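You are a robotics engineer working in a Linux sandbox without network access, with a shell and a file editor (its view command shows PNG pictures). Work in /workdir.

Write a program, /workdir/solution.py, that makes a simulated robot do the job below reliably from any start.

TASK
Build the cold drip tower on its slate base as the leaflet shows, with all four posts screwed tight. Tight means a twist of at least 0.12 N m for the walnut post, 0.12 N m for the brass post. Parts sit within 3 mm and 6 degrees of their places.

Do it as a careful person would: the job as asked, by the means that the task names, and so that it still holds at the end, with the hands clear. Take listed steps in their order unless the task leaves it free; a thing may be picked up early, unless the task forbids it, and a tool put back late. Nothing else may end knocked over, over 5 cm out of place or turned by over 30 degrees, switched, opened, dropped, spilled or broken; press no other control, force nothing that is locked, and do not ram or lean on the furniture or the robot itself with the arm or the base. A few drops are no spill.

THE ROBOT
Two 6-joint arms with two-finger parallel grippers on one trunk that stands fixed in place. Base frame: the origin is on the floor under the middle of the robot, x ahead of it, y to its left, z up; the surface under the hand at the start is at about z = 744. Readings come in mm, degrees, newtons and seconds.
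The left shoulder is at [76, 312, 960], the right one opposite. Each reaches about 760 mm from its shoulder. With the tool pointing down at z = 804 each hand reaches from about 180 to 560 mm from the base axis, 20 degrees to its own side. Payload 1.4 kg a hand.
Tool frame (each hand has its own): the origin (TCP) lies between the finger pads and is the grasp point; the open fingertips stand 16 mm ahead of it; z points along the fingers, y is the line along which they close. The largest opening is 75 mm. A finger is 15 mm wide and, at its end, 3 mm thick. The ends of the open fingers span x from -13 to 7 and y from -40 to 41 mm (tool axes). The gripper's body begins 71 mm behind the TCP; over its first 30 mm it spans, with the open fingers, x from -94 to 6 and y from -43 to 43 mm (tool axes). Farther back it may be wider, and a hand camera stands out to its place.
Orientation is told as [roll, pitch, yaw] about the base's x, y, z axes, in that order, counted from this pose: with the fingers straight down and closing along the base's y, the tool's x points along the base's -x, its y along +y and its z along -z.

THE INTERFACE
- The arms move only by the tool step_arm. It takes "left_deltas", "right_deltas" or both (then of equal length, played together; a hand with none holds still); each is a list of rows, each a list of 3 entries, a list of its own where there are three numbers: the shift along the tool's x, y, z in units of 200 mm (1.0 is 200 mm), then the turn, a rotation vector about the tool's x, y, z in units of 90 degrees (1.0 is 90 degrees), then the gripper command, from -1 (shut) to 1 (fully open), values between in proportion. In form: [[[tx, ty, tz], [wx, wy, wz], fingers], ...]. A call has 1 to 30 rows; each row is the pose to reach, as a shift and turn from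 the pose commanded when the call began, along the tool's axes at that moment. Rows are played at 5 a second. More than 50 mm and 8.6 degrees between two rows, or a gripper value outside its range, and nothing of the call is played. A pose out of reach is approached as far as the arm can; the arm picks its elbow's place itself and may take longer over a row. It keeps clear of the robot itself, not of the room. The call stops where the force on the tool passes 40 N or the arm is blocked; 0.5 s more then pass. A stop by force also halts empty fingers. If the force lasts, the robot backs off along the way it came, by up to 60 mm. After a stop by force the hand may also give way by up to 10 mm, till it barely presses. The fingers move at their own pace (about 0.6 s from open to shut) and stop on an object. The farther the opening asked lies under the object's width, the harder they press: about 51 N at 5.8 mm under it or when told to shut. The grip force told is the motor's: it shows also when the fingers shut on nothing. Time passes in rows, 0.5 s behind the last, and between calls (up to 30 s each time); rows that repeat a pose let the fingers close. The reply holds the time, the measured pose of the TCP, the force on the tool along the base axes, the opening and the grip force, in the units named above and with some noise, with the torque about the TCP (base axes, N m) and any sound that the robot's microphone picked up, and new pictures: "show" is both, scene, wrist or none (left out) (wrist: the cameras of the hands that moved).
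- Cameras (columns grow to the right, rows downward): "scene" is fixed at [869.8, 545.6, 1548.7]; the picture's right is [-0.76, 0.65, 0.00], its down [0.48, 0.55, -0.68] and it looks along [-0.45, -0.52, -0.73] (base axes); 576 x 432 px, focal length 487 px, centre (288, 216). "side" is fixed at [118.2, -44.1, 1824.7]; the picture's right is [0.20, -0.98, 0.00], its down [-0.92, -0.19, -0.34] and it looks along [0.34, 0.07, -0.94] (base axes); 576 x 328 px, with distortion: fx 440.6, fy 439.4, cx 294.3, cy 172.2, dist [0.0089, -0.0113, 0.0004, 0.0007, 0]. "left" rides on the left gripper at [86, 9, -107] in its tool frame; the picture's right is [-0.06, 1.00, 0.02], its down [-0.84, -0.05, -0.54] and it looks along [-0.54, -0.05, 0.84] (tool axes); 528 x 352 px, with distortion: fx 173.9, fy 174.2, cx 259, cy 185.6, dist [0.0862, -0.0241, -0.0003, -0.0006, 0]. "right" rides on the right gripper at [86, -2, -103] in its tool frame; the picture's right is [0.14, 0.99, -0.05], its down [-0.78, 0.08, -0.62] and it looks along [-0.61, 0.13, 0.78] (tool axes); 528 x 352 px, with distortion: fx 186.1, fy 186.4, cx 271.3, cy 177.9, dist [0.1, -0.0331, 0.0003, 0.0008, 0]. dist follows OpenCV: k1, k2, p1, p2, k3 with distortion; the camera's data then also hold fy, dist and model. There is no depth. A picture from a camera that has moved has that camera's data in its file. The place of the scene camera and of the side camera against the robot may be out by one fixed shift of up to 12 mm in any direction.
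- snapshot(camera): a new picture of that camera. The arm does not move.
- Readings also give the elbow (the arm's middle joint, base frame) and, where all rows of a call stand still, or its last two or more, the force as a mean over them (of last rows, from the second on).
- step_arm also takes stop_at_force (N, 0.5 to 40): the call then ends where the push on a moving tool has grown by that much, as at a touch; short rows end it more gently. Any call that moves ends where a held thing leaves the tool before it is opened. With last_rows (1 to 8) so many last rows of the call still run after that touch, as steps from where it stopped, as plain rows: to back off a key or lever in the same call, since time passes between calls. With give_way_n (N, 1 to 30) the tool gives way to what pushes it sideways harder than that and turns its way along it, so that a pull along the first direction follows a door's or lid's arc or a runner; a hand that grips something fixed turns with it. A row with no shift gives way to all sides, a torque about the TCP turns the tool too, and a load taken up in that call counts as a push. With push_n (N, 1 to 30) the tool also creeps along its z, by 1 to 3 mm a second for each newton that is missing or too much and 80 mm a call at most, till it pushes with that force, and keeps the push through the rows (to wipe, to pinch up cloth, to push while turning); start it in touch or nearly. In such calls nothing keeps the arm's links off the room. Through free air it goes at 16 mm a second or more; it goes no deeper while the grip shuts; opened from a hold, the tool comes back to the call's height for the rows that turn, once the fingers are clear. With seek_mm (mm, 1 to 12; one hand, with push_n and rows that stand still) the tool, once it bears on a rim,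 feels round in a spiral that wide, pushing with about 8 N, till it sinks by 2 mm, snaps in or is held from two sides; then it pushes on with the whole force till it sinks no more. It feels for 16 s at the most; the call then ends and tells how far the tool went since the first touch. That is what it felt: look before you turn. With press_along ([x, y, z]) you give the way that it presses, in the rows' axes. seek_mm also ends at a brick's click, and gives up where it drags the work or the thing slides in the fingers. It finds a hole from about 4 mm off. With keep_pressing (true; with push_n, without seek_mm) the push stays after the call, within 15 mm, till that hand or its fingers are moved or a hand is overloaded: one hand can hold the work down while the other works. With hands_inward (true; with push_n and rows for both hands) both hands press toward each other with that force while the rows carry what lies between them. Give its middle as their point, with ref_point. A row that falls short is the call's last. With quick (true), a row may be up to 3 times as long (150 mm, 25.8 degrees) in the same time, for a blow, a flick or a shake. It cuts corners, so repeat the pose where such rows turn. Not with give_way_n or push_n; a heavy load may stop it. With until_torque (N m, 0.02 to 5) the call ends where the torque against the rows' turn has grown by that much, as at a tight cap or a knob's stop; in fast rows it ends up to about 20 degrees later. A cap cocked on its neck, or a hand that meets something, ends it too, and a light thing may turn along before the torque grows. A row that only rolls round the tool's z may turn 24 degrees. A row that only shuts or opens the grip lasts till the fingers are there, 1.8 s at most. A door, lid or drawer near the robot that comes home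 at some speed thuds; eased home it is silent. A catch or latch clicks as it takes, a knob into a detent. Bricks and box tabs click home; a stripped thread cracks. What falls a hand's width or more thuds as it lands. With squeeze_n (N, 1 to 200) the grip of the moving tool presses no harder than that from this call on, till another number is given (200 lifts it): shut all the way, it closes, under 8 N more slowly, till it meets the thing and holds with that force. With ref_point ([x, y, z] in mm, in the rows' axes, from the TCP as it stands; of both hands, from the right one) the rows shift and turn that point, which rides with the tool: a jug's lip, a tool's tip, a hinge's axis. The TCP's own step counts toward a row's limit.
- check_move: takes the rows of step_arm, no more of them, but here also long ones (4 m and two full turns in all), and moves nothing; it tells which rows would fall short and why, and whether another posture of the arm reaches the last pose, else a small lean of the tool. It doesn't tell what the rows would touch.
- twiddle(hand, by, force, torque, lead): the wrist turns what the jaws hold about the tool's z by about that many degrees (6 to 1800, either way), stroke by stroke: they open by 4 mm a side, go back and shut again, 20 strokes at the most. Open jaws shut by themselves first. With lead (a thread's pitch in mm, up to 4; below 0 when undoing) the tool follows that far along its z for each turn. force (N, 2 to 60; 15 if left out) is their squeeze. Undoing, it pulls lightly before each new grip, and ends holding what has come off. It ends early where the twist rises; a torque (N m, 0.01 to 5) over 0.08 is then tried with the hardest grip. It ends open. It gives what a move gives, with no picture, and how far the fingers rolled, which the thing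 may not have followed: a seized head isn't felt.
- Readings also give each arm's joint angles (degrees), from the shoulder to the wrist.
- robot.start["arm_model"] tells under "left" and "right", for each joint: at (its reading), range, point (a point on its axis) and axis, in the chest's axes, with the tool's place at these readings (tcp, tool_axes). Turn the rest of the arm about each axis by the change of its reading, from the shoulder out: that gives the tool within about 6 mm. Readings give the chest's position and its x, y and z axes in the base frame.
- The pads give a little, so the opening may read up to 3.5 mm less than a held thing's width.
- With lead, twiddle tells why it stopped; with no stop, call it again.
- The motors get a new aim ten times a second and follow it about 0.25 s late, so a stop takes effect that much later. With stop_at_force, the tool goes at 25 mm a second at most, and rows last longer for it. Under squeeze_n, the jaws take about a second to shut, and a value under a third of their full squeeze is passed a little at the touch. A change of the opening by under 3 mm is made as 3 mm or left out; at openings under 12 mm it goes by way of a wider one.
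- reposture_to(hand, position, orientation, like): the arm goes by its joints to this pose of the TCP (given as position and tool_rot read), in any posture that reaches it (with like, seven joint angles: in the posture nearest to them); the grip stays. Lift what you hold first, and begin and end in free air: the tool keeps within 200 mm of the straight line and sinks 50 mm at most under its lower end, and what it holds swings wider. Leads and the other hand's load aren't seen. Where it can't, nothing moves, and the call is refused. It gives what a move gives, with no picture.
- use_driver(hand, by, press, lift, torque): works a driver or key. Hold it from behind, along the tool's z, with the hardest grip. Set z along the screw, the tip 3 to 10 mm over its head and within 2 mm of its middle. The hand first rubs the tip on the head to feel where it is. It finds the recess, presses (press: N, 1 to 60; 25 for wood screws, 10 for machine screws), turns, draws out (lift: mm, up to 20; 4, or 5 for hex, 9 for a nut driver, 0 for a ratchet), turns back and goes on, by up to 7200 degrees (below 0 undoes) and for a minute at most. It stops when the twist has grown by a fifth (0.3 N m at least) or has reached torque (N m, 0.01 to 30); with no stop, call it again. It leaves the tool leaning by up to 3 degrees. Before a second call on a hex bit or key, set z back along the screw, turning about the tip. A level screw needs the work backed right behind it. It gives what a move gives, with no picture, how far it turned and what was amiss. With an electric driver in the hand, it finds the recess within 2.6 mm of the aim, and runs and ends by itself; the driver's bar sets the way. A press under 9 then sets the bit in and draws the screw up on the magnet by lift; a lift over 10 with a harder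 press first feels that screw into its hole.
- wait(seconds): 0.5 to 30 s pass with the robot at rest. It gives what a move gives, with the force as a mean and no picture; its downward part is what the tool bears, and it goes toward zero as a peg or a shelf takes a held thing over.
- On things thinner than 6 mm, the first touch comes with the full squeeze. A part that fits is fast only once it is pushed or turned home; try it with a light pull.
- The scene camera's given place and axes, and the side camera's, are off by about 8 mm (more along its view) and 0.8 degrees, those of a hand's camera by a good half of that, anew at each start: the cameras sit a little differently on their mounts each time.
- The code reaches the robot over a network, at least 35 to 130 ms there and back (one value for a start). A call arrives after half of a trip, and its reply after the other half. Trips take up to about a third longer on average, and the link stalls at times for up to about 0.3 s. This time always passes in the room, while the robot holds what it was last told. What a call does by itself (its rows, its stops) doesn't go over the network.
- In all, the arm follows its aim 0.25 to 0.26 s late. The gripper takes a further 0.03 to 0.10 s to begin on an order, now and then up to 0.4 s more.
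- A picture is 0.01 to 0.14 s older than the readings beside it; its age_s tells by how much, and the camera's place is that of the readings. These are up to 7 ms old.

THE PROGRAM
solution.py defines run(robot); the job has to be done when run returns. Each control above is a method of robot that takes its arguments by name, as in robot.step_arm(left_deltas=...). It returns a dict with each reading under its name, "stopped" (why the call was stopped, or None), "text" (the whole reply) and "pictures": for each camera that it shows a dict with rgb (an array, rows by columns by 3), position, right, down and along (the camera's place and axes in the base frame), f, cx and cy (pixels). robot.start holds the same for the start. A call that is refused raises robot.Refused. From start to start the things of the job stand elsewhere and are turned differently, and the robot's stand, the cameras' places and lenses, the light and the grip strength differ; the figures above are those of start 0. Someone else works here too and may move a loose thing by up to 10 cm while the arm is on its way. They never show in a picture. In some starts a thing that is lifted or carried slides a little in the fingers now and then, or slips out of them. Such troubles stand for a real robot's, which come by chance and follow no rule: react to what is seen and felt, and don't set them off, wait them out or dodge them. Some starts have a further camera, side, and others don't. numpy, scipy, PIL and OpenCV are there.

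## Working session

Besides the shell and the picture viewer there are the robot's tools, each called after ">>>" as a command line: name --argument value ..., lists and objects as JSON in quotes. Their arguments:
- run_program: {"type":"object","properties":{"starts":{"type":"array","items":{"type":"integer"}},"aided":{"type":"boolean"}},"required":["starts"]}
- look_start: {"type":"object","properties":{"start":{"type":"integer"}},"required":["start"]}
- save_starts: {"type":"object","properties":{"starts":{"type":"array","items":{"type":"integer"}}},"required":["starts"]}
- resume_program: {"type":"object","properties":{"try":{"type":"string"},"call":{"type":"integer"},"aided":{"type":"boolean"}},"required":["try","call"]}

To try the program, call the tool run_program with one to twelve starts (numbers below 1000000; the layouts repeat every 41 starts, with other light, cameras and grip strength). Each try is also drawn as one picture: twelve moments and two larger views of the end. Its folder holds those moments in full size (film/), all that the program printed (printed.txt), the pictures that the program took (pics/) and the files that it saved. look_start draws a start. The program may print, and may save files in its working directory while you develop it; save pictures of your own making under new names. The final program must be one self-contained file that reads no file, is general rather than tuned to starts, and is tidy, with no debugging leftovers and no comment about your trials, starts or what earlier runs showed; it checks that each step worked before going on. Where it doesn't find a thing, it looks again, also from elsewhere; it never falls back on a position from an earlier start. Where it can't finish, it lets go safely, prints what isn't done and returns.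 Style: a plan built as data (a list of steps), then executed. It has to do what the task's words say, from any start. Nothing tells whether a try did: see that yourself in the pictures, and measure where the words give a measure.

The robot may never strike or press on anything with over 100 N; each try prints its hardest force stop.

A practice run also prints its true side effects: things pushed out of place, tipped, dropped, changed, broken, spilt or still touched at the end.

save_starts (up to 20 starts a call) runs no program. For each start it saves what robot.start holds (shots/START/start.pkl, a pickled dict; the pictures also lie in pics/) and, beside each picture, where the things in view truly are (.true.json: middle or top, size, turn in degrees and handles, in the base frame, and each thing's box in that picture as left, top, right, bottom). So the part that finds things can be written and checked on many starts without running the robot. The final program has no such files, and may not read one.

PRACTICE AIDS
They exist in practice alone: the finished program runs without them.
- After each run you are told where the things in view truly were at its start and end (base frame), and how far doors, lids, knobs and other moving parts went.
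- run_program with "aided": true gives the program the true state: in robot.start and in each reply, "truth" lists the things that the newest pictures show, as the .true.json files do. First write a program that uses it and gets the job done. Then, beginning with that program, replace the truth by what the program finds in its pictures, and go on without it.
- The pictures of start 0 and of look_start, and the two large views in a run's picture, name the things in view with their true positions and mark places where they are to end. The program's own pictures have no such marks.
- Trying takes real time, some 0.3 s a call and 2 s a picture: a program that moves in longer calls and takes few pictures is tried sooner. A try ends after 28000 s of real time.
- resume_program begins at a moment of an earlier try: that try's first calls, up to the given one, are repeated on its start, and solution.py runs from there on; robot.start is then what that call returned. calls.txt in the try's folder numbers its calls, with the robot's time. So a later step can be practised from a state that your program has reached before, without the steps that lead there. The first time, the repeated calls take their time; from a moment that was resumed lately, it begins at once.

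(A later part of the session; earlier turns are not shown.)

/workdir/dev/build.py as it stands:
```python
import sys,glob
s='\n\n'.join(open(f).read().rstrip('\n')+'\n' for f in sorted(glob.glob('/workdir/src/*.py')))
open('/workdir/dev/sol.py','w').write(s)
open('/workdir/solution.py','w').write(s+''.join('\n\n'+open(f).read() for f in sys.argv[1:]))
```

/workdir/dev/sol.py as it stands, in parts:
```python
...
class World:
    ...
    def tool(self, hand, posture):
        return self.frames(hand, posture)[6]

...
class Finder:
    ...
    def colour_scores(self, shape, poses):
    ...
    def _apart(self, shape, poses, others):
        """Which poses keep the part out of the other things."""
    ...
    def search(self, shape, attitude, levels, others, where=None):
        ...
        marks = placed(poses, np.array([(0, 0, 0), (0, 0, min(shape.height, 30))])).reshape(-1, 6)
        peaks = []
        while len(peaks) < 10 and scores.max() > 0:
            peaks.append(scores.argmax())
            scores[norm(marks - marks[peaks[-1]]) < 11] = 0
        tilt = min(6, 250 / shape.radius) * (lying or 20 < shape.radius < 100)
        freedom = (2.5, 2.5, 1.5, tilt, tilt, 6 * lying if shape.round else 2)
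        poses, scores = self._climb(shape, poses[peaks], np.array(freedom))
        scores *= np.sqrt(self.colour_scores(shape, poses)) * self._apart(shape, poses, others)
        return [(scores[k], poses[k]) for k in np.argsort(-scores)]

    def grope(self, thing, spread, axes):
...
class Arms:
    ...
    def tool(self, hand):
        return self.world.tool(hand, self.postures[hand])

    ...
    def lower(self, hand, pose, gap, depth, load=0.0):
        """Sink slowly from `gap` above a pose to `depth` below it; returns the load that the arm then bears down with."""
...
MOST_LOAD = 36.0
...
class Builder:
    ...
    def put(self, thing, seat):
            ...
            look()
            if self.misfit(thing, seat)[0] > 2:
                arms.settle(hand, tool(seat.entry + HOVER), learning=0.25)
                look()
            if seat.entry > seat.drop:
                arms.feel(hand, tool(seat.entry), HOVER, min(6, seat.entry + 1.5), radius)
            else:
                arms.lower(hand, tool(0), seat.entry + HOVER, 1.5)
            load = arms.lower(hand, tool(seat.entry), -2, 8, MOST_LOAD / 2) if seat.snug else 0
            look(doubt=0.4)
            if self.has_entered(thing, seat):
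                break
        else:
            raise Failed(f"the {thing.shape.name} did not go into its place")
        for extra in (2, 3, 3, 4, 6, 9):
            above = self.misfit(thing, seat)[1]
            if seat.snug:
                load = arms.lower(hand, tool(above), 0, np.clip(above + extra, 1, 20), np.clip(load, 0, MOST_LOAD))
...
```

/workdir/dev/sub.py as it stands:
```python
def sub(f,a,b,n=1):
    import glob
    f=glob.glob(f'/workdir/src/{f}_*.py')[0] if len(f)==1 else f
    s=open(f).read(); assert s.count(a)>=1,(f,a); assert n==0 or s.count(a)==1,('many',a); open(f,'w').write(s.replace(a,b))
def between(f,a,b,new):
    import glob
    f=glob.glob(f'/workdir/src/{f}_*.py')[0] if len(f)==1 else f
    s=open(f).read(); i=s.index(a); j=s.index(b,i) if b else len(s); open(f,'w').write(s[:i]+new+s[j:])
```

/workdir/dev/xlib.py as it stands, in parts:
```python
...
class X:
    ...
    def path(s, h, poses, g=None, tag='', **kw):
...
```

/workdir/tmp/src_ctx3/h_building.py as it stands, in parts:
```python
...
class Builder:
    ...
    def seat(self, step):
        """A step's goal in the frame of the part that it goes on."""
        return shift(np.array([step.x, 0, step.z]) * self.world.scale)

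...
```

```bash
cd /workdir && cat src/e_motion.py && cat dev/t47.py dev/t48.py dev/t33.py && ls tmp/sv_* && grep -n "COLOURS" -A22 src/b_shapes.py | head -60
```

```text
# ------------------------------------------------------------------ motion

# Of each joint: degrees of friction, bare and per N m of load, of give per N m, and of droop.
BARE_FRICTION = np.array([0.39, 0.35, 0.3, 0.7, 0.84, 0.9])
LOAD_FRICTION = np.array([0, 0.11, 0.11, 0.3, 0.6, 0])
SOFTNESS = np.array([0.7, 0.7, 0.7, 2.9, 5.7, 5.7])
DROOP = np.array([0, 0.25, 0.22, 0, 0, 0])
SHAKE_SIGNS = np.array([1, 1, -1, 1, -1, 1])
MOST_ROWS = 30


def friction(joints):
    """By how much each joint's command has to lead before the joint moves."""
    return BARE_FRICTION + LOAD_FRICTION * np.abs(gravity_torques(joints))


def bearing(joints, loads):
    """What the commands need more to bear straight down with these loads, told in mm of the arm's give."""
    rise = jacobian(link_frames(np.eye(4), joints))[2]
    return -np.outer(loads, SOFTNESS * rise / (SOFTNESS @ rise ** 2))


def tool_pose(place, azimuth, tilt):
    """The tool at a place, with its fingers tilted from straight down toward the azimuth."""
    return shift(place) @ turn(EZ, azimuth) @ turn(EY, 180 - np.asarray(tilt))


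def line_between(start, end, count):
    return twisted(start, np.outer(np.arange(1, count + 1) / count, twist_between(start, end)))


def row_sizes(poses):
    """Each step between the poses, as a share of what one row may do."""
    steps = inverse(poses[:-1]) @ poses[1:]
    return np.maximum(norm(steps[:, :3, 3]) / 50, Rotation.from_matrix(steps[:, :3, :3]).magnitude() / RAD / 8.6)


class Arms:
    """Moves the soft, sticky arms to true poses, and takes their cameras' pictures."""

    def __init__(self, robot, world):
        self.robot, self.world = robot, world
        self.commands = {hand: read_joints(hand, robot.start) for hand in SIDE}
        self.openings = dict.fromkeys(SIDE, FULL_OPENING)
        self.droops = dict.fromkeys(SIDE, DROOP)
        self.postures = {hand: posture_of(hand, robot.start, self.commands[hand]) for hand in SIDE}
        self.reply, self.views, self.adrift = robot.start, {}, set()

    def joints(self, hand):
        return self.world.true_joints(hand, self.postures[hand])

    def tool(self, hand):
        return self.world.tool(hand, self.postures[hand])

    def offsets(self, hand):
        """How much the true joint angles exceed the readings."""
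        return self.world.offsets(hand, self.postures[hand].joints, self.postures[hand].terms)

    def readings_for(self, hand, joints):
        """What the joints read when they truly stand at these angles."""
        return joints - [self.world.offsets(hand, near, error_terms(near, near)) for near in joints - self.offsets(hand)]

    def readings_at(self, hand, poses):
        return self.readings_for(hand, backward(self.world.stands[hand], poses))

    def _note(self, reply):
        self.reply = reply
        self.postures = {hand: posture_of(hand, reply, self.commands[hand]) for hand in SIDE}

    def _resume(self, hand):
        """After a stop the arms' commands are unknown; set one anew to where its arm is."""
        joints = self.postures[hand].joints
        with suppress(self.robot.Refused):
            reply = self.robot.reposture_to(hand=hand, position=self.reply[hand + "_position"],
                                            orientation=self.reply[hand + "_tool_rot"], like=self.reply[hand + "_joint angles"])
            self.commands[hand] = joints
            self._note(reply)
            self.adrift.remove(hand)

    def _rows(self, hand, commands, openings):
        """The rows for joint commands; those that are just out of reach are drawn toward the last one."""
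        commands, fingers = commands.copy(), np.clip(2 * openings / FULL_OPENING - 1, -1, 1).tolist()
        for _ in range(4):
            moves = inverse(forward(STANDS[hand], self.commands[hand])) @ forward(STANDS[hand], commands)
            twists = [twist_between(np.eye(4), move) for move in moves]
            rows = {hand + "_deltas": [[(twist[:3] / 200).tolist(), (twist[3:] / 90).tolist(), value]
                                       for twist, value in zip(twists, fingers)]}
            short = re.search(r"fall short: row (\d[\d, ]*)", self.robot.check_move(**rows)["text"])
            if not short:
                return rows
            numbers = [int(number) - 1 for number in re.findall(r"\d+", short[1])]
            commands[numbers] += np.clip(commands[-1] - commands[numbers], -0.6, 0.6)
        raise Failed(f"a move of the {hand} arm is out of reach")

    def move(self, hand, commands, opening=None, **options):
        """Send joint commands as rows; a new opening is ordered from the second row on."""
        opening = self.openings[hand] if opening is None else opening
        for side in sorted(self.adrift):
            self._resume(side)
        way = np.array([self.commands[hand], *commands])
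        counts = (row_sizes(forward(STANDS[hand], way)) / 0.9).astype(int)
        commands = np.concatenate([np.linspace(a, b, count + 2)[1:] for a, b, count in zip(way, way[1:], counts)])
        for first in range(0, len(commands), MOST_ROWS):
            part = commands[first:first + MOST_ROWS]
            try:
                rows = self._rows(hand, part, np.r_[self.openings[hand], np.full(len(part) - 1, opening)])
                reply = self.robot.step_arm(**rows, **options)
            except self.robot.Refused as refusal:
                raise Failed(f"a move of the {hand} arm was refused: {refusal}") from refusal
            stopped = reply["stopped"] or ("out of reach" if "out of reach" in reply["text"] else None)
            self.commands[hand], self.openings[hand] = part[-1], opening
            if stopped:
                self.commands, self.adrift = {side: read_joints(side, reply) for side in SIDE}, set(SIDE)
            self._note(reply)
            if stopped:
                raise Failed(f"the {hand} arm was stopped: {stopped}")

    def _leading(self, hand, joints):
        """Commands that run ahead of a way through true joint angles by the joints' friction."""
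        anchor, pull, commands = self.postures[hand].joints, np.zeros(6), []
        for reading in self.readings_for(hand, joints):
            moving = np.abs(reading - anchor) > 0.05
            pull, anchor = np.where(moving, np.sign(reading - anchor), pull), np.where(moving, reading, anchor)
            commands.append(reading + pull * friction(reading) - self.droops[hand])
        return commands

    def travel(self, hand, corners, pace=0.62):
        """Go through true joint angles, easing in and out."""
        corners = [self.joints(hand), *corners]
        way = np.concatenate([np.linspace(a, b, 40) for a, b in zip(corners, corners[1:])])
        gone = np.r_[0, np.cumsum(row_sizes(forward(STANDS[hand], way)) + 1e-6)]
        count = int(gone[-1] / pace) + 3
        speeds = np.minimum(np.minimum(np.arange(count), np.arange(count)[::-1]) + 1, 3)
        marks = np.cumsum(speeds) / speeds.sum() * gone[-1]
        commands = self._leading(hand, np.transpose([np.interp(marks, gone, column) for column in way.T]))
        self.move(hand, commands + commands[-1:])

    def follow(self, hand, poses):
        commands = self._leading(hand, backward(self.world.stands[hand], poses))
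        self.move(hand, commands + commands[-1:])

    def glide(self, hand, *poses, step=8.0):
        """Go along straight lines through true poses."""
        way = [self.tool(hand)]
        for pose in poses:
            twist = twist_between(way[-1], pose)
            way.extend(line_between(way[-1], pose, int(max(norm(twist[:3]) / step, norm(twist[3:]) / min(step, 7))) + 1))
        self.follow(hand, np.array(way[1:]))

    def _shake(self, hand, goals, sizes):
        """Go through joint readings with a shake that frees the joints from their friction; returns the miss."""
        shake = np.outer(sizes * np.resize((1, 1, -1, -1), len(sizes)), SHAKE_SIGNS * friction(goals[-1]))
        self.move(hand, goals - self.droops[hand] + shake)
        return self.postures[hand].joints - goals[-1]

    def settle(self, hand, pose, learning=0.0):
        """Come to rest on a nearby pose; in free air the miss tells how the arm droops."""
        miss = self._shake(hand, self.readings_at(hand, pose[None]), np.r_[np.linspace(2, 0.8, 16), 0])
        self.droops[hand] = self.droops[hand] + learning * np.clip(miss, -0.6, 0.6)

    def lower(self, hand, pose, gap, depth, load=0.0):
        """Sink slowly from `gap` above a pose to `depth` below it; returns the load that the arm then bears down with."""
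        count = min(MOST_ROWS - 9, int(gap + depth + load / 2) + 1)
        heights = np.interp(np.arange(count + 9), (-1, count), (gap, -depth))
        goals = self.readings_at(hand, raised(pose, heights))
        self._shake(hand, goals + bearing(goals[0], np.interp(np.arange(count + 9), (-1, 4), (0, load))),
                    np.r_[np.full(count, 1.6), np.linspace(1.5, 0.8, 8), 0])
        return load + depth + (self.tool(hand) - pose)[2, 3]

    def feel(self, hand, pose, gap, depth, radius):
        """The same, but at the pose the hand feels round in a circle with a light load."""
        rows = np.arange(MOST_ROWS)
        heights = np.interp(rows, (-1, 4, 19, 23), (gap, -1.5, -1.5, -depth))
        circle = turn(EZ, 52 * rows)[:, :3, 0] * np.interp(rows, (5, 12, 19, 22), (0, radius, radius, 0))[:, None]
        goals = self.readings_at(hand, shift(circle) @ raised(pose, heights))
        self._shake(hand, goals + bearing(goals[5], np.interp(rows, (4, 7, 19, 23), (0, 4, 4, 0))),
                    np.interp(rows, (21, 28, 29), (1.6, 0.8, 0)))

    def grip(self, hand, opening, **options):
        """Let the arm rest where it is and move the fingers; returns the opening that they reach."""
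        self.move(hand, [self.postures[hand].joints - self.droops[hand]] * 3, opening, **options)
        return self.postures[hand].opening

    def look(self, hand):
        picture = self.robot.snapshot(camera=hand)["pictures"][hand]
        self.views[hand] = view = View(hand, picture, dict(self.postures))
        self.world.aim(view)
        return view
"""cache surveys"""
from est import *
from multiprocessing import Pool
def job(d):
    R=Rep(d,fresh=True); list(R.play([n for name,n,a in R.ev if name=='survey'][0]+.5))
    for v in R.V: v.smooth=None
    dump((R.w,R.V,R.start.get('truth')),f'/workdir/tmp/sv_{d}.pkl')
Pool(2).map(job,[f.split('/')[-2] for p in sys.argv[1:] for f in sorted(glob.glob(f'/workdir/runs/{p}*/events.pkl'))],1)
"""scores of the true place against the best wrong one"""
from est import *
def load(f):
    w,V,T=undump(f)
    for v in V: v.smooth=cv2.GaussianBlur(v.rgb.astype(np.float32),(0,0),.6)
    b=w.base; B=[x for x in T if x['name']=='slate tower base'][0]; tb=shift((*B['centre'][:2],B['foot_top_z'][0]))@turn(EZ,B['yaw'])
    if tb[:3,0]@b.pose[:3,0]<0: tb=tb@turn(EZ,180)
    return w,V,[(x['name'],placed(b.pose@inverse(tb),x['centre'])) for x in T]
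if __name__=='__main__':
  for f in sorted(glob.glob('/workdir/tmp/sv_*.pkl')):
    w,V,T=load(f); F=Finder(w,V); print(f[16:-4],end=' ')
    for sh in [SHAPES[a] for a in sys.argv[1:]]:
        C=[c for n,c in T if n==TN.get(sh.name,sh.name)]; r=F.search(sh,np.eye(4),[w.table,w.table+10*w.scale],[t for t in w.things if t.shape not in(BOARD,sh)])
        ok=[min(norm(placed(p,EZ*sh.height/2)-c) for c in C)<14 for s,p in r]
        for want in (True,False):
            x=[(s,p) for (s,p),o in zip(r,ok) if o==want][:1]
            print(*[f'{s:.2f}(c{F.colour_scores(sh,p[None])[0]:.2f} l{lean(p):.0f} {p[:2,3].round() if not want else ""})' for s,p in x] or ['-'],end=' ')
        print('|',end=' ')
    print()
"""survey report on recorded runs: t33.py pattern..."""
from est import *
from multiprocessing import Pool
import time
def report(w,T):
    b=w.base; B=[x for x in T if x['name']=='slate tower base'][0]; tb=shift((*B['centre'][:2],B['foot_top_z'][0]))@turn(EZ,B['yaw'])
    if tb[:3,0]@b.pose[:3,0]<0: tb=tb@turn(EZ,180)
    G=tb@inverse(b.pose); out=f"dz {b.pose[2,3]-tb[2,3]:.0f} scale {w.scale/(B['size'][0]/190):.3f} n {len(w.things)}"
    for th in w.things[3:]:
        sh=th.shape;p=th.pose; c=placed(G@p,EZ*sh.height*w.scale/2); e=min([(norm(c-t['centre']),lean(p),t['tilt']) for t in T if t['name']==TN.get(sh.name,sh.name)]+[(99,lean(p),0)])
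        if (e[0]>9 and 'post' not in sh.name and 'holder' not in sh.name) or abs(e[1]-e[2])>2.5: out+=f' {sh.name}(E{e[0]:.0f},{e[1]:.0f}/{e[2]})'
    return out
def job(d):
    R=Rep(d,fresh=True); t=time.time()
    try: list(R.play([n for name,n,a in R.ev if name=='survey'][0]+.5))
    except Failed as f: return f'{d} {f}'
    return f"{d} t {time.time()-t:.0f} "+report(R.w,R.start['truth'])
if __name__=='__main__':
    for o in Pool(2).imap(job,[f.split('/')[-2] for p in sys.argv[1:] for f in sorted(glob.glob(f'/workdir/runs/{p}*/events.pkl'))]): print(o)
tmp/sv_020_start101.pkl
tmp/sv_020_start103.pkl
tmp/sv_020_start108.pkl
tmp/sv_020_start69.pkl
tmp/sv_020_start85.pkl
tmp/sv_020_start98.pkl
199:COLOURS = {
200-    "table": [(0.16, 0.03, 0.04), (0, 0, 0)],
201-    "board": [(0.2, 0.06, 0.09), (0.1, 0.24, 0.39)],
202-    "slate": [(0.17, 0.04, 0.05), (-0.55, 0, -0.02)],
203-    "black": [(0.28, 0.06, 0.07), (-0.85, 0.04, 0.02)],
204-    "walnut": [(0.24, 0.09, 0.11), (-0.4, 0.35, 0.2)],
205-    "turned walnut": [(0.3, 0.09, 0.17), (-1.05, 0.48, 0.48), (-0.6, 0.38, 0.28)],
206-    "cork": [(0.17, 0.06, 0.1), (0.06, 0.31, 0.44)],
207-    "glass": [(0.22, 0.1, 0.18), (0, 0.08, 0.15)],
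208-    "amber": [(0.3, 0.17, 0.28), (-0.6, 0.55, 0.53)],
209-    "blue": [(0.25, 0.07, 0.14), (-0.48, -0.16, -0.17)],
210-    "white": [(0.14, 0.04, 0.05), (0.6, 0.05, 0.06), (0.33, 0.02, 0.06)],
211-    "steel": [(0.33, 0.05, 0.07), (0.5, 0.03, 0.03)],
212-    "red": [(0.28, 0.2, 0.14), (-0.15, 0.85, 0)],
213-    "brass": [(0.35, 0.12, 0.28), (0.1, 0.22, 0.9), (-0.35, 0.3, 1.05), (-0.85, 0.43, 1.55), (-1.3, 0.55, 2)],
214-    "beech": [(0.35, 0.12, 0.2), (-0.3, 0.45, 0.55)],
215-}
216-
217-BOARD = (Shape("board").slab(269.3, 269.3, 10).painted("board", [10], spots=product((-120, -45, 45, 120), repeat=2))
218-         .painted("table", [0], spots=[(x, y) for a in (-152, 152) for b in (-90, 90) for x, y in ((a, b), (b, a))]))
219-BASE = (Shape("slate base").slab(189.1, 119.2, BASE_TOP).hoop(31.4, 21.7, 1.45)
220-        .turned((3.5, BASE_TOP), (3.5, 30.5), (0, 30.5), at=(-WALNUT_X, WALNUT_X))
221-        .painted("slate", [17], spots=product((-80, -40, 0, 40, 80), (-47, 47))))
```

```bash
cd /workdir && sed -n 217,317p src/b_shapes.py && python3 dev/build.py dev/dlib.py dev/evt.py && cd dev && time python3 t48.py "drip spreader" "white filter" 2>&1 | tail
```

```text
BOARD = (Shape("board").slab(269.3, 269.3, 10).painted("board", [10], spots=product((-120, -45, 45, 120), repeat=2))
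         .painted("table", [0], spots=[(x, y) for a in (-152, 152) for b in (-90, 90) for x, y in ((a, b), (b, a))]))
BASE = (Shape("slate base").slab(189.1, 119.2, BASE_TOP).hoop(31.4, 21.7, 1.45)
        .turned((3.5, BASE_TOP), (3.5, 30.5), (0, 30.5), at=(-WALNUT_X, WALNUT_X))
        .painted("slate", [17], spots=product((-80, -40, 0, 40, 80), (-47, 47))))
LONG_DECK = (Shape("long deck").slab(169.2, 57.5, DECK_TOP, [(0, 19.2), (-WALNUT_X, 5.2), (WALNUT_X, 5.2)])
             .turned((3.5, DECK_TOP), (3.5, 22.7), (0, 22.7), at=(-BRASS_X, BRASS_X))
             .painted("walnut", [9], spots=product((-75, -38, 38, 75), (-18, 18))))
SHORT_DECK = (Shape("short deck").slab(127.4, 57.5, DECK_TOP, [(0, 19.2), (-BRASS_X, 4.1), (BRASS_X, 4.1)])
              .painted("walnut", [9], spots=product((-55, -28, 28, 55), (-18, 18))))
COASTER = Shape("cork coaster").turned((28.4, 0), (28.4, 9), (0, 9)).painted("cork", [7], 20)
WALNUT_POST = (Shape("walnut post").turned((9.9, 0), (9.9, WALNUT_TOP), (4.7, WALNUT_TOP), (4.6, 107), (0, 107))
               .painted("turned walnut", [16, 48, 80]))
BRASS_POST = (Shape("brass post").turned((9, 0), (9, BRASS_TOP), (3.8, BRASS_TOP), (3.8, 123), (0, 123))
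              .painted("brass", [16, 48, 80]))
SERVER = (Shape("glass server").turned((25.5, 0), (27.9, 69.8), (25.6, 69.8))
          .glazed((23.2, 4.2), (25.6, 69.8)).painted("glass", [24, 48]))
RING = (Shape("seat ring").turned((18.5, 0), (19, 7.8), (23.9, 7.8), (23.9, 16), (14.8, 16), (14.8, 0))
        .painted("black", [12], 19.5))
AMBER_GLASS = (Shape("amber glass").turned((13.6, 0), (14, 13.8), (27, 13.8), (27, 65.7), (24.5, 65.7))
               .glazed((24.5, GLASS_FLOOR), (24.5, 65.7)).painted("amber", [24, 48]))
BLUE_GLASS = (Shape("blue glass").turned((13.6, 0), (14, 13.8), (27, 13.8), (27, 79.7), (24.5, 79.7))
              .glazed((24.5, GLASS_FLOOR), (24.5, 79.7)).painted("blue", [24, 48]))
FILTER = (Shape("white filter").turned((22.3, 0), (22.6, 5.9), (2.5, 5.9), (2.5, 30.3), (6.9, 30.3), (6.7, 41), (0, 41))
          .painted("white", [4], 15))
SPREADER = (Shape("drip spreader").turned((23.1, 0), (23.5, 5.2), (27.7, 5.2), (27.8, 14.8), (24.7, 14.8))
            .dished((27.8, 14.8), (24.7, 14.8), (24, 6.5), (2.5, 2.8), (2.5, 0)).painted("steel", [8], 14))
NOZZLE = (Shape("drip nozzle").turned((5.8, 0), (6.6, 26.2), (11.6, 26.2), (11.6, 29), (2.3, 29), (2.3, 66),
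                                      (7.4, 66), (7.3, 77.5), (0, 77.5))
          .painted("red", [72]).painted("brass", [16, 24]))
COVER = (Shape("walnut cover").turned((23.4, 0), (24, 5.7), (27.4, 5.7), (27.5, 12.9), (7.8, 12.9), (7.1, 25.8), (0, 25.8))
         .painted("walnut", [10], 19).painted("brass", [20]))
FINIAL = Shape("brass finial").turned((9.1, 0), (9.3, 16.8)).domed(9.2, 16.8).painted("brass", [8, 16])
HOLDER = Shape("wooden holder").turned((15.2, 0), (15.3, 26), (7.2, 26), (7.2, 0)).painted("beech", [16], 10)

# The three ridges of the finger on +y, from its root to its tip.
FINGER_INNER = np.array([(5, 3, -52), (5, 0.5, -11.8), (5, 0, 16)])
FINGER_OUTER = np.array([(5.1, 24.2, -52), (5, 7.6, -11.8), (5, 2.7, 16)])
FINGER_BACK = np.array([(-54.5, 2.6, -38), (-18.7, 0.2, 1.2), (-5.2, 0.1, 16)])


def finger_edges(opening):
    """Edge samples of both fingers in the tool's frame."""
    edges = [straight_edge((4, -1, 16.5), (4, 3, 16.5), -9 * EZ, -9 * EZ)]
    for k in range(2):
        edges.append(straight_edge(*FINGER_OUTER[k:k + 2], -9 * EY, -9 * EY))
        edges.append(straight_edge(*FINGER_BACK[k:k + 2], 9 * EY, 9 * EY))
    edges = np.concatenate(edges)
    edges[:, 0, 1] += opening / 2
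    return np.r_[edges, edges * (1, -1, 1)]


def gripper_hulls(opening):
    """Corner points of the convex pieces of the gripper that its own camera sees."""
    hulls = [np.array(list(product((-94, 8), (-48, 48), (-92, -53)))),
             np.array(list(product((-70, -14), (-30, 30), (-135, -92))))]
    for side in (1, -1):
        root = list(product((-94, 7), (3, 25), (-70, -50)))
        for corners in (np.r_[FINGER_INNER, FINGER_OUTER, FINGER_BACK, [(-72, 3, -55)]], root):
            hulls.append((corners + EY * opening / 2) * (1, side, 1))
    return hulls


def ball_row(start, end, count):
    return np.linspace(start, end, count)


FINGER_BALLS = np.concatenate([
    ball_row((4, 1.4, 14, 2), (-4, 1.4, 14, 2), 3), ball_row((3.5, 2, 8.5, 2.6), (-9, 1.5, 8.5, 2.4), 4),
    ball_row((2.5, 2.6, 2, 3.3), (-15, 1.8, 2, 2.7), 4), ball_row((2, 3.3, -5.5, 4), (-21, 2.2, -5.5, 3.2), 4),
    ball_row((0.5, 4.5, -14, 5.2), (-28, 3, -14, 4), 4), ball_row((-1, 7, -24, 7), (-36, 4, -24, 5.5), 4),
    ball_row((-3, 10, -37, 9.5), (-46, 7, -37, 7.5), 4), ball_row((-4, 15, -55, 11), (-82, 12, -60, 10), 5)])
BODY_BALLS = np.concatenate(
    [ball_row((x, -30, -74, 14), (x, 30, -74, 14), 4) for x in (-8, -80)]
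    + [ball_row((-26, y, -74, 14), (-62, y, -74, 14), 3) for y in (-30, 30)]
    + [list(product((1, -89), (-38, 38), [-68], [7])), ball_row((-44, 0, -100, 31), (-44, 0, -180, 31), 4),
       [(-80, 0, -98, 16)]])
ARM_BALLS = [(1, ball_row((0, 0, 90, 50), (0, 0, 264, 55), 3)),
             (2, ball_row((30, 0, 55, 48), (245, 0, 60, 42), 5)),
             (3, np.array([(35, 0, 0, 38), (74, 0, 62, 42), (35, 0, 50, 36)]))]


def hand_balls(opening, camera):
    """Spheres (x, y, z, radius) that cover the gripper and its camera, in the tool's frame."""
    finger = FINGER_BALLS + (0, opening / 2, 0, 0)
    housing = placed(camera, (0, 6, -12))
    bracket = ball_row((-10, 0, -122, 6), (*housing, 6), 8)[:-1]
    return np.r_[finger, finger * (1, -1, 1, 1), BODY_BALLS, bracket, [(*housing, 18)]]


HAND_BALL_COUNT = len(hand_balls(0, np.eye(4)))


def moved_balls(pose, balls):
    centres = placed(pose, balls[:, :3])
    return np.concatenate([centres, np.broadcast_to(balls[:, 3:], centres.shape[:-1] + (1,))], axis=-1)


def arm_balls(frames, tool_balls):
    return np.concatenate([moved_balls(frames[..., link, :, :], balls)
                           for link, balls in ARM_BALLS + [(6, tool_balls)]], axis=-2)
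020_start101 0.46(c0.71 l1 ) - | 0.62(c0.75 l2 ) - | 
020_start103 0.51(c0.84 l7 ) - | 0.64(c0.87 l1 ) - | 
020_start108 0.44(c0.74 l6 ) - | 0.47(c0.48 l1 ) 0.19(c0.50 l4 [658. 253.]) | 
020_start69 0.37(c0.53 l9 ) - | 0.44(c0.44 l0 ) 0.15(c0.61 l11 [662.  44.]) | 
020_start85 0.47(c0.80 l1 ) - | 0.62(c0.80 l2 ) - | 
020_start98 0.36(c0.51 l5 ) 0.31(c0.71 l21 [712. 251.]) | 0.59(c0.74 l1 ) 0.17(c0.57 l6 [684. 559.]) | 
real	0m18.357s
user	0m17.958s
sys	0m0.318s
```

```bash
cd /workdir && python3 - <<'E'
import sys; sys.path.insert(0,'/workdir/dev')
from sub import *
sub('b','"steel": [(0.33, 0.05, 0.07), (0.5, 0.03, 0.03)]','"steel": [(0.25, 0.05, 0.07), (0.5, 0.03, 0.03), (0.2, 0.02, 0.03)]')
sub('d','''        scores *= np.sqrt(self.colour_scores(shape, poses)) * self._apart(shape, poses, others)
''','''        scores *= np.sqrt(self.colour_scores(shape, poses)) * self._apart(shape, poses, others)
        scores *= (poses[:, 2, :3] @ attitude[2, :3]) ** 2
''')
E
python3 dev/build.py dev/dlib.py dev/evt.py && cd dev && time python3 t48.py "drip spreader" "seat ring" "walnut cover" 2>&1 | tail; ls ../runs | grep -c 018; ls ../runs/018_start4 | head
```

```text
020_start101 0.47(c0.73 l1 ) - | 0.71(c0.84 l3 ) 0.30(c0.85 l4 [455.  22.]) | 0.56(c0.72 l2 ) - | 
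020_start103 0.50(c0.85 l7 ) - | 0.70(c0.89 l1 ) 0.25(c0.69 l7 [490. 116.]) | 0.62(c0.78 l1 ) - | 
020_start108 0.45(c0.78 l6 ) - | 0.68(c0.84 l1 ) - | 0.50(c0.59 l1 ) - | 
020_start69 0.38(c0.59 l9 ) - | 0.67(c0.77 l1 ) 0.30(c0.77 l10 [415. -74.]) | 0.59(c0.69 l2 ) - | 
020_start85 0.48(c0.83 l1 ) - | 0.65(c0.77 l2 ) 0.26(c0.64 l5 [488. -75.]) | 0.42(c0.68 l1 ) 0.33(c0.52 l4 [ 583. -519.]) | 
020_start98 0.36(c0.53 l4 ) 0.28(c0.77 l20 [716. 248.]) | 0.66(c0.86 l0 ) 0.33(c0.74 l3 [534. 119.]) | 0.51(c0.63 l3 ) - | 
12
calls.txt
film
film.png
pics
printed.txt
solution.py
x.pkl
real	0m27.680s
user	0m27.364s
sys	0m0.265s
```

```bash
cd /workdir && cat dev/fake.py | head -70; (cd dev && time python3 fake.py 2>&1 | tail -8); grep -E "scale|FAIL|CRASH|STOP|END|SEEK|EXAMINE" /tmp/fake/say.txt | head -30
```

```text
"""dry run: ideal arms, no vision"""
import os; os.environ['OMP_NUM_THREADS']=os.environ['OPENBLAS_NUM_THREADS']='1'
import sys; sys.path.insert(0,'/workdir'); sys.path.insert(0,'/workdir/dev')
os.system('rm -rf /tmp/fake; mkdir /tmp/fake'); os.chdir('/tmp/fake')
import solution as S; sys.modules['sol']=S
from solution import *
from view import load
d=sys.argv[1] if len(sys.argv)>1 else '010_start43'
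class Fake:
    Refused=RuntimeError; width=0
    def __init__(s): s.start=load(d)[0]['o']; s.o=dict(s.start); s.T={h:forward(STANDS[h],read_joints(h,s.start)) for h in SIDE}
    def step_arm(s,**kw):
        for h in SIDE:
            if h+'_deltas' in kw:
                r=kw[h+'_deltas']; P=np.array([np.eye(4)]+[twisted(np.eye(4),np.r_[np.array(a)*200,np.array(b)*90]) for a,b,c in r]); assert row_sizes(P).max()<1
                s.T[h]=T=s.T[h]@P[-1]; q=backward(STANDS[h],T)+DROOP; T=forward(STANDS[h],q); k=SIDE[h]; shut=r[-1][2]==-1
                s.o.update({h+'_position':list(T[:3,3]),h+'_tool_rot':Rotation.from_matrix((T@turn(EY,180))[:3,:3]).as_euler('xyz',degrees=True),h+'_joint angles':[-k*q[0],q[1],0,q[2]+90,q[3],k*q[4]+90,-k*q[5]],h+'_gripper_width':s.width if shut else (r[-1][2]+1)*37.5,'stopped':None,'time':s.o['time']+len(r)/5+.6,h+'_torque':[0,0,shut*np.random.rand()]})
        return dict(s.o)
    def check_move(s,**k): return {'text':'ok'}
    def snapshot(s,camera): return {'pictures':s.start['pictures']}
def fsurvey(w,v,sh):
    w2=pickle.load(open(f'/workdir/tmp/f{d}.pkl','rb'))[0]; w.bare=w.top=w2.top; w.pegs=[]; w.clutter=w2.clutter; w.scale=w2.scale
    for t in w2.things:
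        n=w.add(SHAPES[t.shape.name],t.pose,[1]*6)
        if t is w2.base: w.base=n
S.survey=fsurvey; S.track=lambda w,v,th,*a:dict.fromkeys(th,.9); S.overlay=lambda *a:0; S.LAST['S']=0; S.LIMIT=99; S.checkpoint=lambda *a:0
f=Fake(); hook(Builder,'pick',before=lambda b,g:setattr(f,'width',g.grip.width*b.world.scale))
Builder.is_seated=lambda b,t,s,p=0:b.misfit(t,s)[0]<3
S.run(f)
STOPPED white filter the white filter did not go into its place
[82 71s] scale 0.959 22
[228 226s] EXAMINE walnut_post
[344 361s] EXAMINE walnut_post
[562 599s] EXAMINE brass_post
[661 701s] EXAMINE brass_post
[921 1038s] FAILED the white filter did not go into its place in carry_out>bring>put
[1004 1158s] FAILED the white filter did not go into its place in carry_out>bring>put
[1140 1342s] FAILED the white filter did not go into its place in carry_out>bring>put
[1223 1461s] FAILED the white filter did not go into its place in carry_out>bring>put
[1359 1648s] FAILED the white filter did not go into its place in carry_out>bring>put
[1442 1767s] FAILED the white filter did not go into its place in carry_out>bring>put
[1582 1961s] FAILED the white filter did not go into its place in carry_out>bring>put
[1665 2085s] STOPPED the white filter did not go into its place
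[1698 2121s] END real 78 cpu 78
real	1m18.539s
user	1m17.726s
sys	0m0.774s
```

```bash
cd /workdir && python3 - <<'E'
import sys; sys.path.insert(0,'/workdir/dev')
from sub import *
sub('i','''            load = arms.lower(hand, tool(seat.entry), -2, 8, MOST_LOAD / 2) if seat.snug else 0
''','''            load = 0
            for _ in range(3 * seat.snug):
                load = arms.lower(hand, tool(seat.entry), -6, 10, max(load, 0))
''')
E
python3 dev/build.py dev/dlib.py dev/evt.py; (cd dev && time python3 fake.py 2>&1 | tail -8); grep -E "scale|FAIL|CRASH|STOP|END|SEEK|EXAMINE" /tmp/fake/say.txt | head -30; cat dev/dlib.py dev/evt.py
```

```text
[82 71s] scale 0.959 22
[305 350s] EXAMINE walnut_post
[404 454s] EXAMINE walnut_post
[609 676s] EXAMINE brass_post
[723 797s] EXAMINE brass_post
[1452 1646s] END real 132 cpu 133
import pickle, time, traceback, os, glob
np.set_printoptions(precision=2, suppress=True, linewidth=200)
class Tap:
    def __init__(s, robot):
        s.r = robot; s.start = robot.start; s.Refused = robot.Refused; s.n = 0; s.log = []; s.t = robot.start['time']; s.truth = robot.start.get('truth')
    def __getattr__(s, name):
        f = getattr(s.r, name)
        def call(**kw):
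            o = f(**kw); s.n += 1; s.t = o.get('time', s.t); s.truth = o.get('truth') or s.truth
            s.log.append((name, kw, {k: v for k, v in o.items() if k != 'pictures'}))
            if name == 'check_move' and 'short' in o['text']: say('SHORT', o['text'][:160])
            return o
        return call
SHAPES = {s.name: s for s in list(globals().values()) if isinstance(s, Shape)}
class Pk(pickle.Pickler):
    def persistent_id(s, o):
        if isinstance(o, Shape): return 'S' + o.name
        if isinstance(o, Tap): return 'T'
        if isinstance(o, type) and o.__module__ == Shape.__module__ and globals().get(o.__name__) is o: return 'C' + o.__name__
class Un(pickle.Unpickler):
    def persistent_load(s, k): return SHAPES[k[1:]] if k[0] == 'S' else globals()[k[1:]] if k[0] == 'C' else TAP
TAP = None
def dump(o, name):
    with open(name, 'wb') as f: Pk(f).dump(o)
def undump(name): return Un(open(name, 'rb')).load()
def say(*a): print(f'[{TAP.n} {TAP.t:.0f}s]', *[round(float(x), 3) if isinstance(x, (float, np.floating)) else x for x in a], file=open('say.txt', 'a'), flush=True)
def overlay(S, name):
    views = list({id(s.view): s.view for l in S.values() for s in l}.values())
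    for v in views:
        im = cv2.resize(v.rgb, None, fx=3, fy=3, interpolation=cv2.INTER_CUBIC)
        for l in S.values():
            for s in l:
                if s.view is v:
                    for p, q in zip(s.pixels + s.normals * s.moved[:, None], s._matches(s.moved, .8).max(1)):
                        cv2.circle(im, tuple(np.rint((p + .5) * 3 - .5).astype(int).tolist()), 1, (0, 255, 0) if q > .3 else (255, 0, 255), -1)
        cv2.imwrite(f'{name}{v.hand[0]}.jpg', im[::-1, ::-1, ::-1], [1, 80])
LAST = {}
def nm(t): return t.shape.name.replace(' ', '_')
def hook(owner, name, after=None, before=None):
    old = globals()[name] if owner is None else getattr(owner, name)
    def new(*a, **k):
        memo = before(*a, **k) if before else None
        r = old(*a, **k)
        if after: after(r, memo, *a, **k)
        return r
    if owner is None: globals()[name] = new
    else: setattr(owner, name, new)
hook(None, 'shown_shares', before=lambda S, *a, **k: LAST.update(S=S))
def _obs(r, m, W, hands, wanted):
    overlay(LAST['S'], f'o{TAP.n:04d}')
    say(' obs', ''.join(h[0] for h in hands), ' '.join(f'{nm(t)}={r.get(t, -1):.2f}' for t in wanted), '|', ' '.join(f'{nm(t)}={v:.2f}' for t, v in r.items() if t not in wanted), 'upd', twist_between(m, wanted[0].pose).round(1), 's', W.world.scale)
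hook(Watcher, 'observe', _obs, lambda W, hands, wanted: wanted[0].pose)
def _mis(r, m, b, t, seat):
    R = b.world.goal(seat); p = inverse(R) @ b.world.pose_of(t, b.arms.postures); key = (TAP.n, round(r[0], 2))
    if r[0] < 30 and LAST.get('m') != key: say('  MISFIT', nm(t), 'held' if t.holder else 'free', rotated(R, p[:3, 3]).round(1), 'askew', round(r[2], 1), 'entry', round(seat.entry, 1))
    LAST['m'] = key
hook(Builder, 'misfit', _mis)
hook(Arms, 'settle', lambda r, m, A, h, pose, learning=0: say(' settle', h[0], twist_between(pose, A.tool(h)).round(1), 'miss', A.droops[h]))
for _n in ('lower', 'feel'): hook(Arms, _n, lambda r, m, A, h, pose, gap, depth, c=0, _n=_n: say('', _n, h[0], round(depth, 1), c, twist_between(raised(pose, -depth), A.tool(h)).round(1), A.postures[h].opening))
hook(Watcher, 'examine', before=lambda W, t: say('EXAMINE', nm(t)))
hook(Arms, 'grip', lambda r, m, A, h, o, **k: say(' grip', h[0], o, k, '->', r, A.reply[h + '_finger_force']) if o == 0 else 0)
hook(Arms, 'follow', lambda r, m, A, h, poses: say(' follow', h[0], len(poses), twist_between(poses[-1], A.tool(h)).round(1), 'tz', A.reply[h + '_torque'][2]))
hook(Arms, 'travel', lambda r, m, A, h, c: say(' travel', h[0], len(c), A.tool(h)[:3, 3].round(), twist_between(forward(A.world.stands[h], c[-1]), A.tool(h)).round(1)))
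hook(Planner, 'grasp', lambda g, m, P, t, seat, sp: say(' plan', nm(t), P.world.pose_of(t)[:3, 3].round(), 'lean', round(lean(P.world.pose_of(t))), g.hand, 'tilt', round(heading(-g.way[0][2, [2, 0]])), 'grip', GRIPS[t.shape].index(g.grip), 'merit', round(g.merit, 1), 'RELAY' * (g.seat is not seat)))
hook(Planner, 'sweep', lambda r, m, *a: say(' sweep', r[0], len(r[1]) * 8 - 8, 180 - lean(r[1][0])))
hook(Watcher, 'seek', lambda r, m, W, sh, where=None: say('SEEK', [s.name for s in sh], where, '->', [(nm(t), t.pose[:3, 3].round(), round(lean(t.pose))) for t in W.world.things if t not in m]), lambda W, *a: list(W.world.things))
hook(Builder, 'recover', before=lambda b, f: say('FAILED', f[-1], 'in', '>'.join(x.name for x in traceback.extract_tb(f[-1].__traceback__) if x.name != 'new')))
hook(Builder, 'carry_out', lambda r, m, b, s: say('DONE', s.name, round(TAP.t - m), 's'), lambda b, s: (checkpoint(b, s), say('STEP', s.name), TAP.t)[2])
def save_all():
    pickle.dump(TAP.log, open('calls.pkl', 'wb')); pickle.dump(TAP.start, open('start.pkl', 'wb'))
    if 'EV' in globals(): pickle.dump(EV, open('events.pkl', 'wb'))
def key_of(o): return '_'.join(str(round(x / 4)) for x in o['left_position'] + o['right_position'])
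def checkpoint(b, step):
    b.next = PLAN.index(step); dump(b, f'c{TAP.n:04d}.pkl'); o = b.arms.reply
    print(TAP.n, TAP.t, *o['left_position'], *o['right_position'], file=open('index.txt', 'a'))
def boot(robot):
    global TAP
    TAP = Tap(robot); o = robot.start
    if o['time'] > 1:
        for f in sorted(glob.glob('/workdir/runs/*/index.txt'))[::-1]:
            for row in np.loadtxt(f, ndmin=2):
                if abs(row[1] - o['time']) < 35 and norm(row[2:] - (o['left_position'] + o['right_position'])) < 2:
                    TAP.n = int(row[0]); say('resumed', f); return undump(f'{f[:-9]}c{TAP.n:04d}.pkl')
    b = Builder(TAP); b.begin(); b.next = 0; say('scale', b.world.scale, len(b.world.things)); return b
def main(b):
    try:
        for step in PLAN[b.next:LIMIT]: b.carry_out(step)
    except Failed as f: print('STOPPED', step.name, f); say('STOPPED', f)
    b.finish()
LIMIT = 99
def run(robot):
    t0 = time.time()
    try: main(boot(robot))
    except Exception: traceback.print_exc(limit=-3, file=__import__('sys').stdout); say('CRASH', traceback.format_exc())
    say('END real', round(time.time() - t0), 'cpu', round(time.process_time())); save_all()
EV = []; DEPTH = [0]
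def tid(t): return t and t.slot.start
def top(owner, name, make):
    old = globals()[name] if owner is None else getattr(owner, name)
    def new(*a, **k):
        DEPTH[0] += 1
        try: r = old(*a, **k)
        finally: DEPTH[0] -= 1
        if not DEPTH[0]: EV.append((name, TAP.n, make(r, *a, **k)))
        return r
    if owner is None: globals()[name] = new
    else: setattr(owner, name, new)
hook(None, 'posture_of', lambda r, m, h, o, c, *a: setattr(r, 'raw', (TAP.n if TAP else 0, r.joints, r.opening, c)))
hook(Arms, 'look', lambda v, m, *a: setattr(v, 'raw', (v.hand, sum(n == 'snapshot' for n, _, _ in TAP.log) - 1, {h: p.raw for h, p in v.postures.items()})))
def _things(w): return [(tid(t), t.shape.name, t.pose, t.holder, tid(t.parent), t.seat is not None) for t in w.things]
top(None, 'survey', lambda r, w, V, sh: ([v.raw for v in V], _things(w)))
top(None, 'track', lambda r, w, V, th, wanted, least: ([v.raw for v in V], [tid(t) for t in th], [tid(t) for t in wanted], least, {tid(t): s for t, s in r.items()}, _things(w), TAP.truth))
top(None, 'find_parts', lambda r, f, sh, where=None: ([v.raw for v in f.views], [s.name for s in sh], where, _things(f.world)))
top(None, 'find_base_again', lambda r, f: ([v.raw for v in f.views],))
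top(World, 'reset', lambda r, w, t, pose, spread, axes=np.eye(4), holder=None, parent=None: (tid(t), pose, spread, axes, holder, tid(parent)))
top(World, 'loosen', lambda r, w, slot, spread, axes=np.eye(4): (slot.start, spread, axes))
real	2m12.882s
user	2m12.005s
sys	0m0.856s
```

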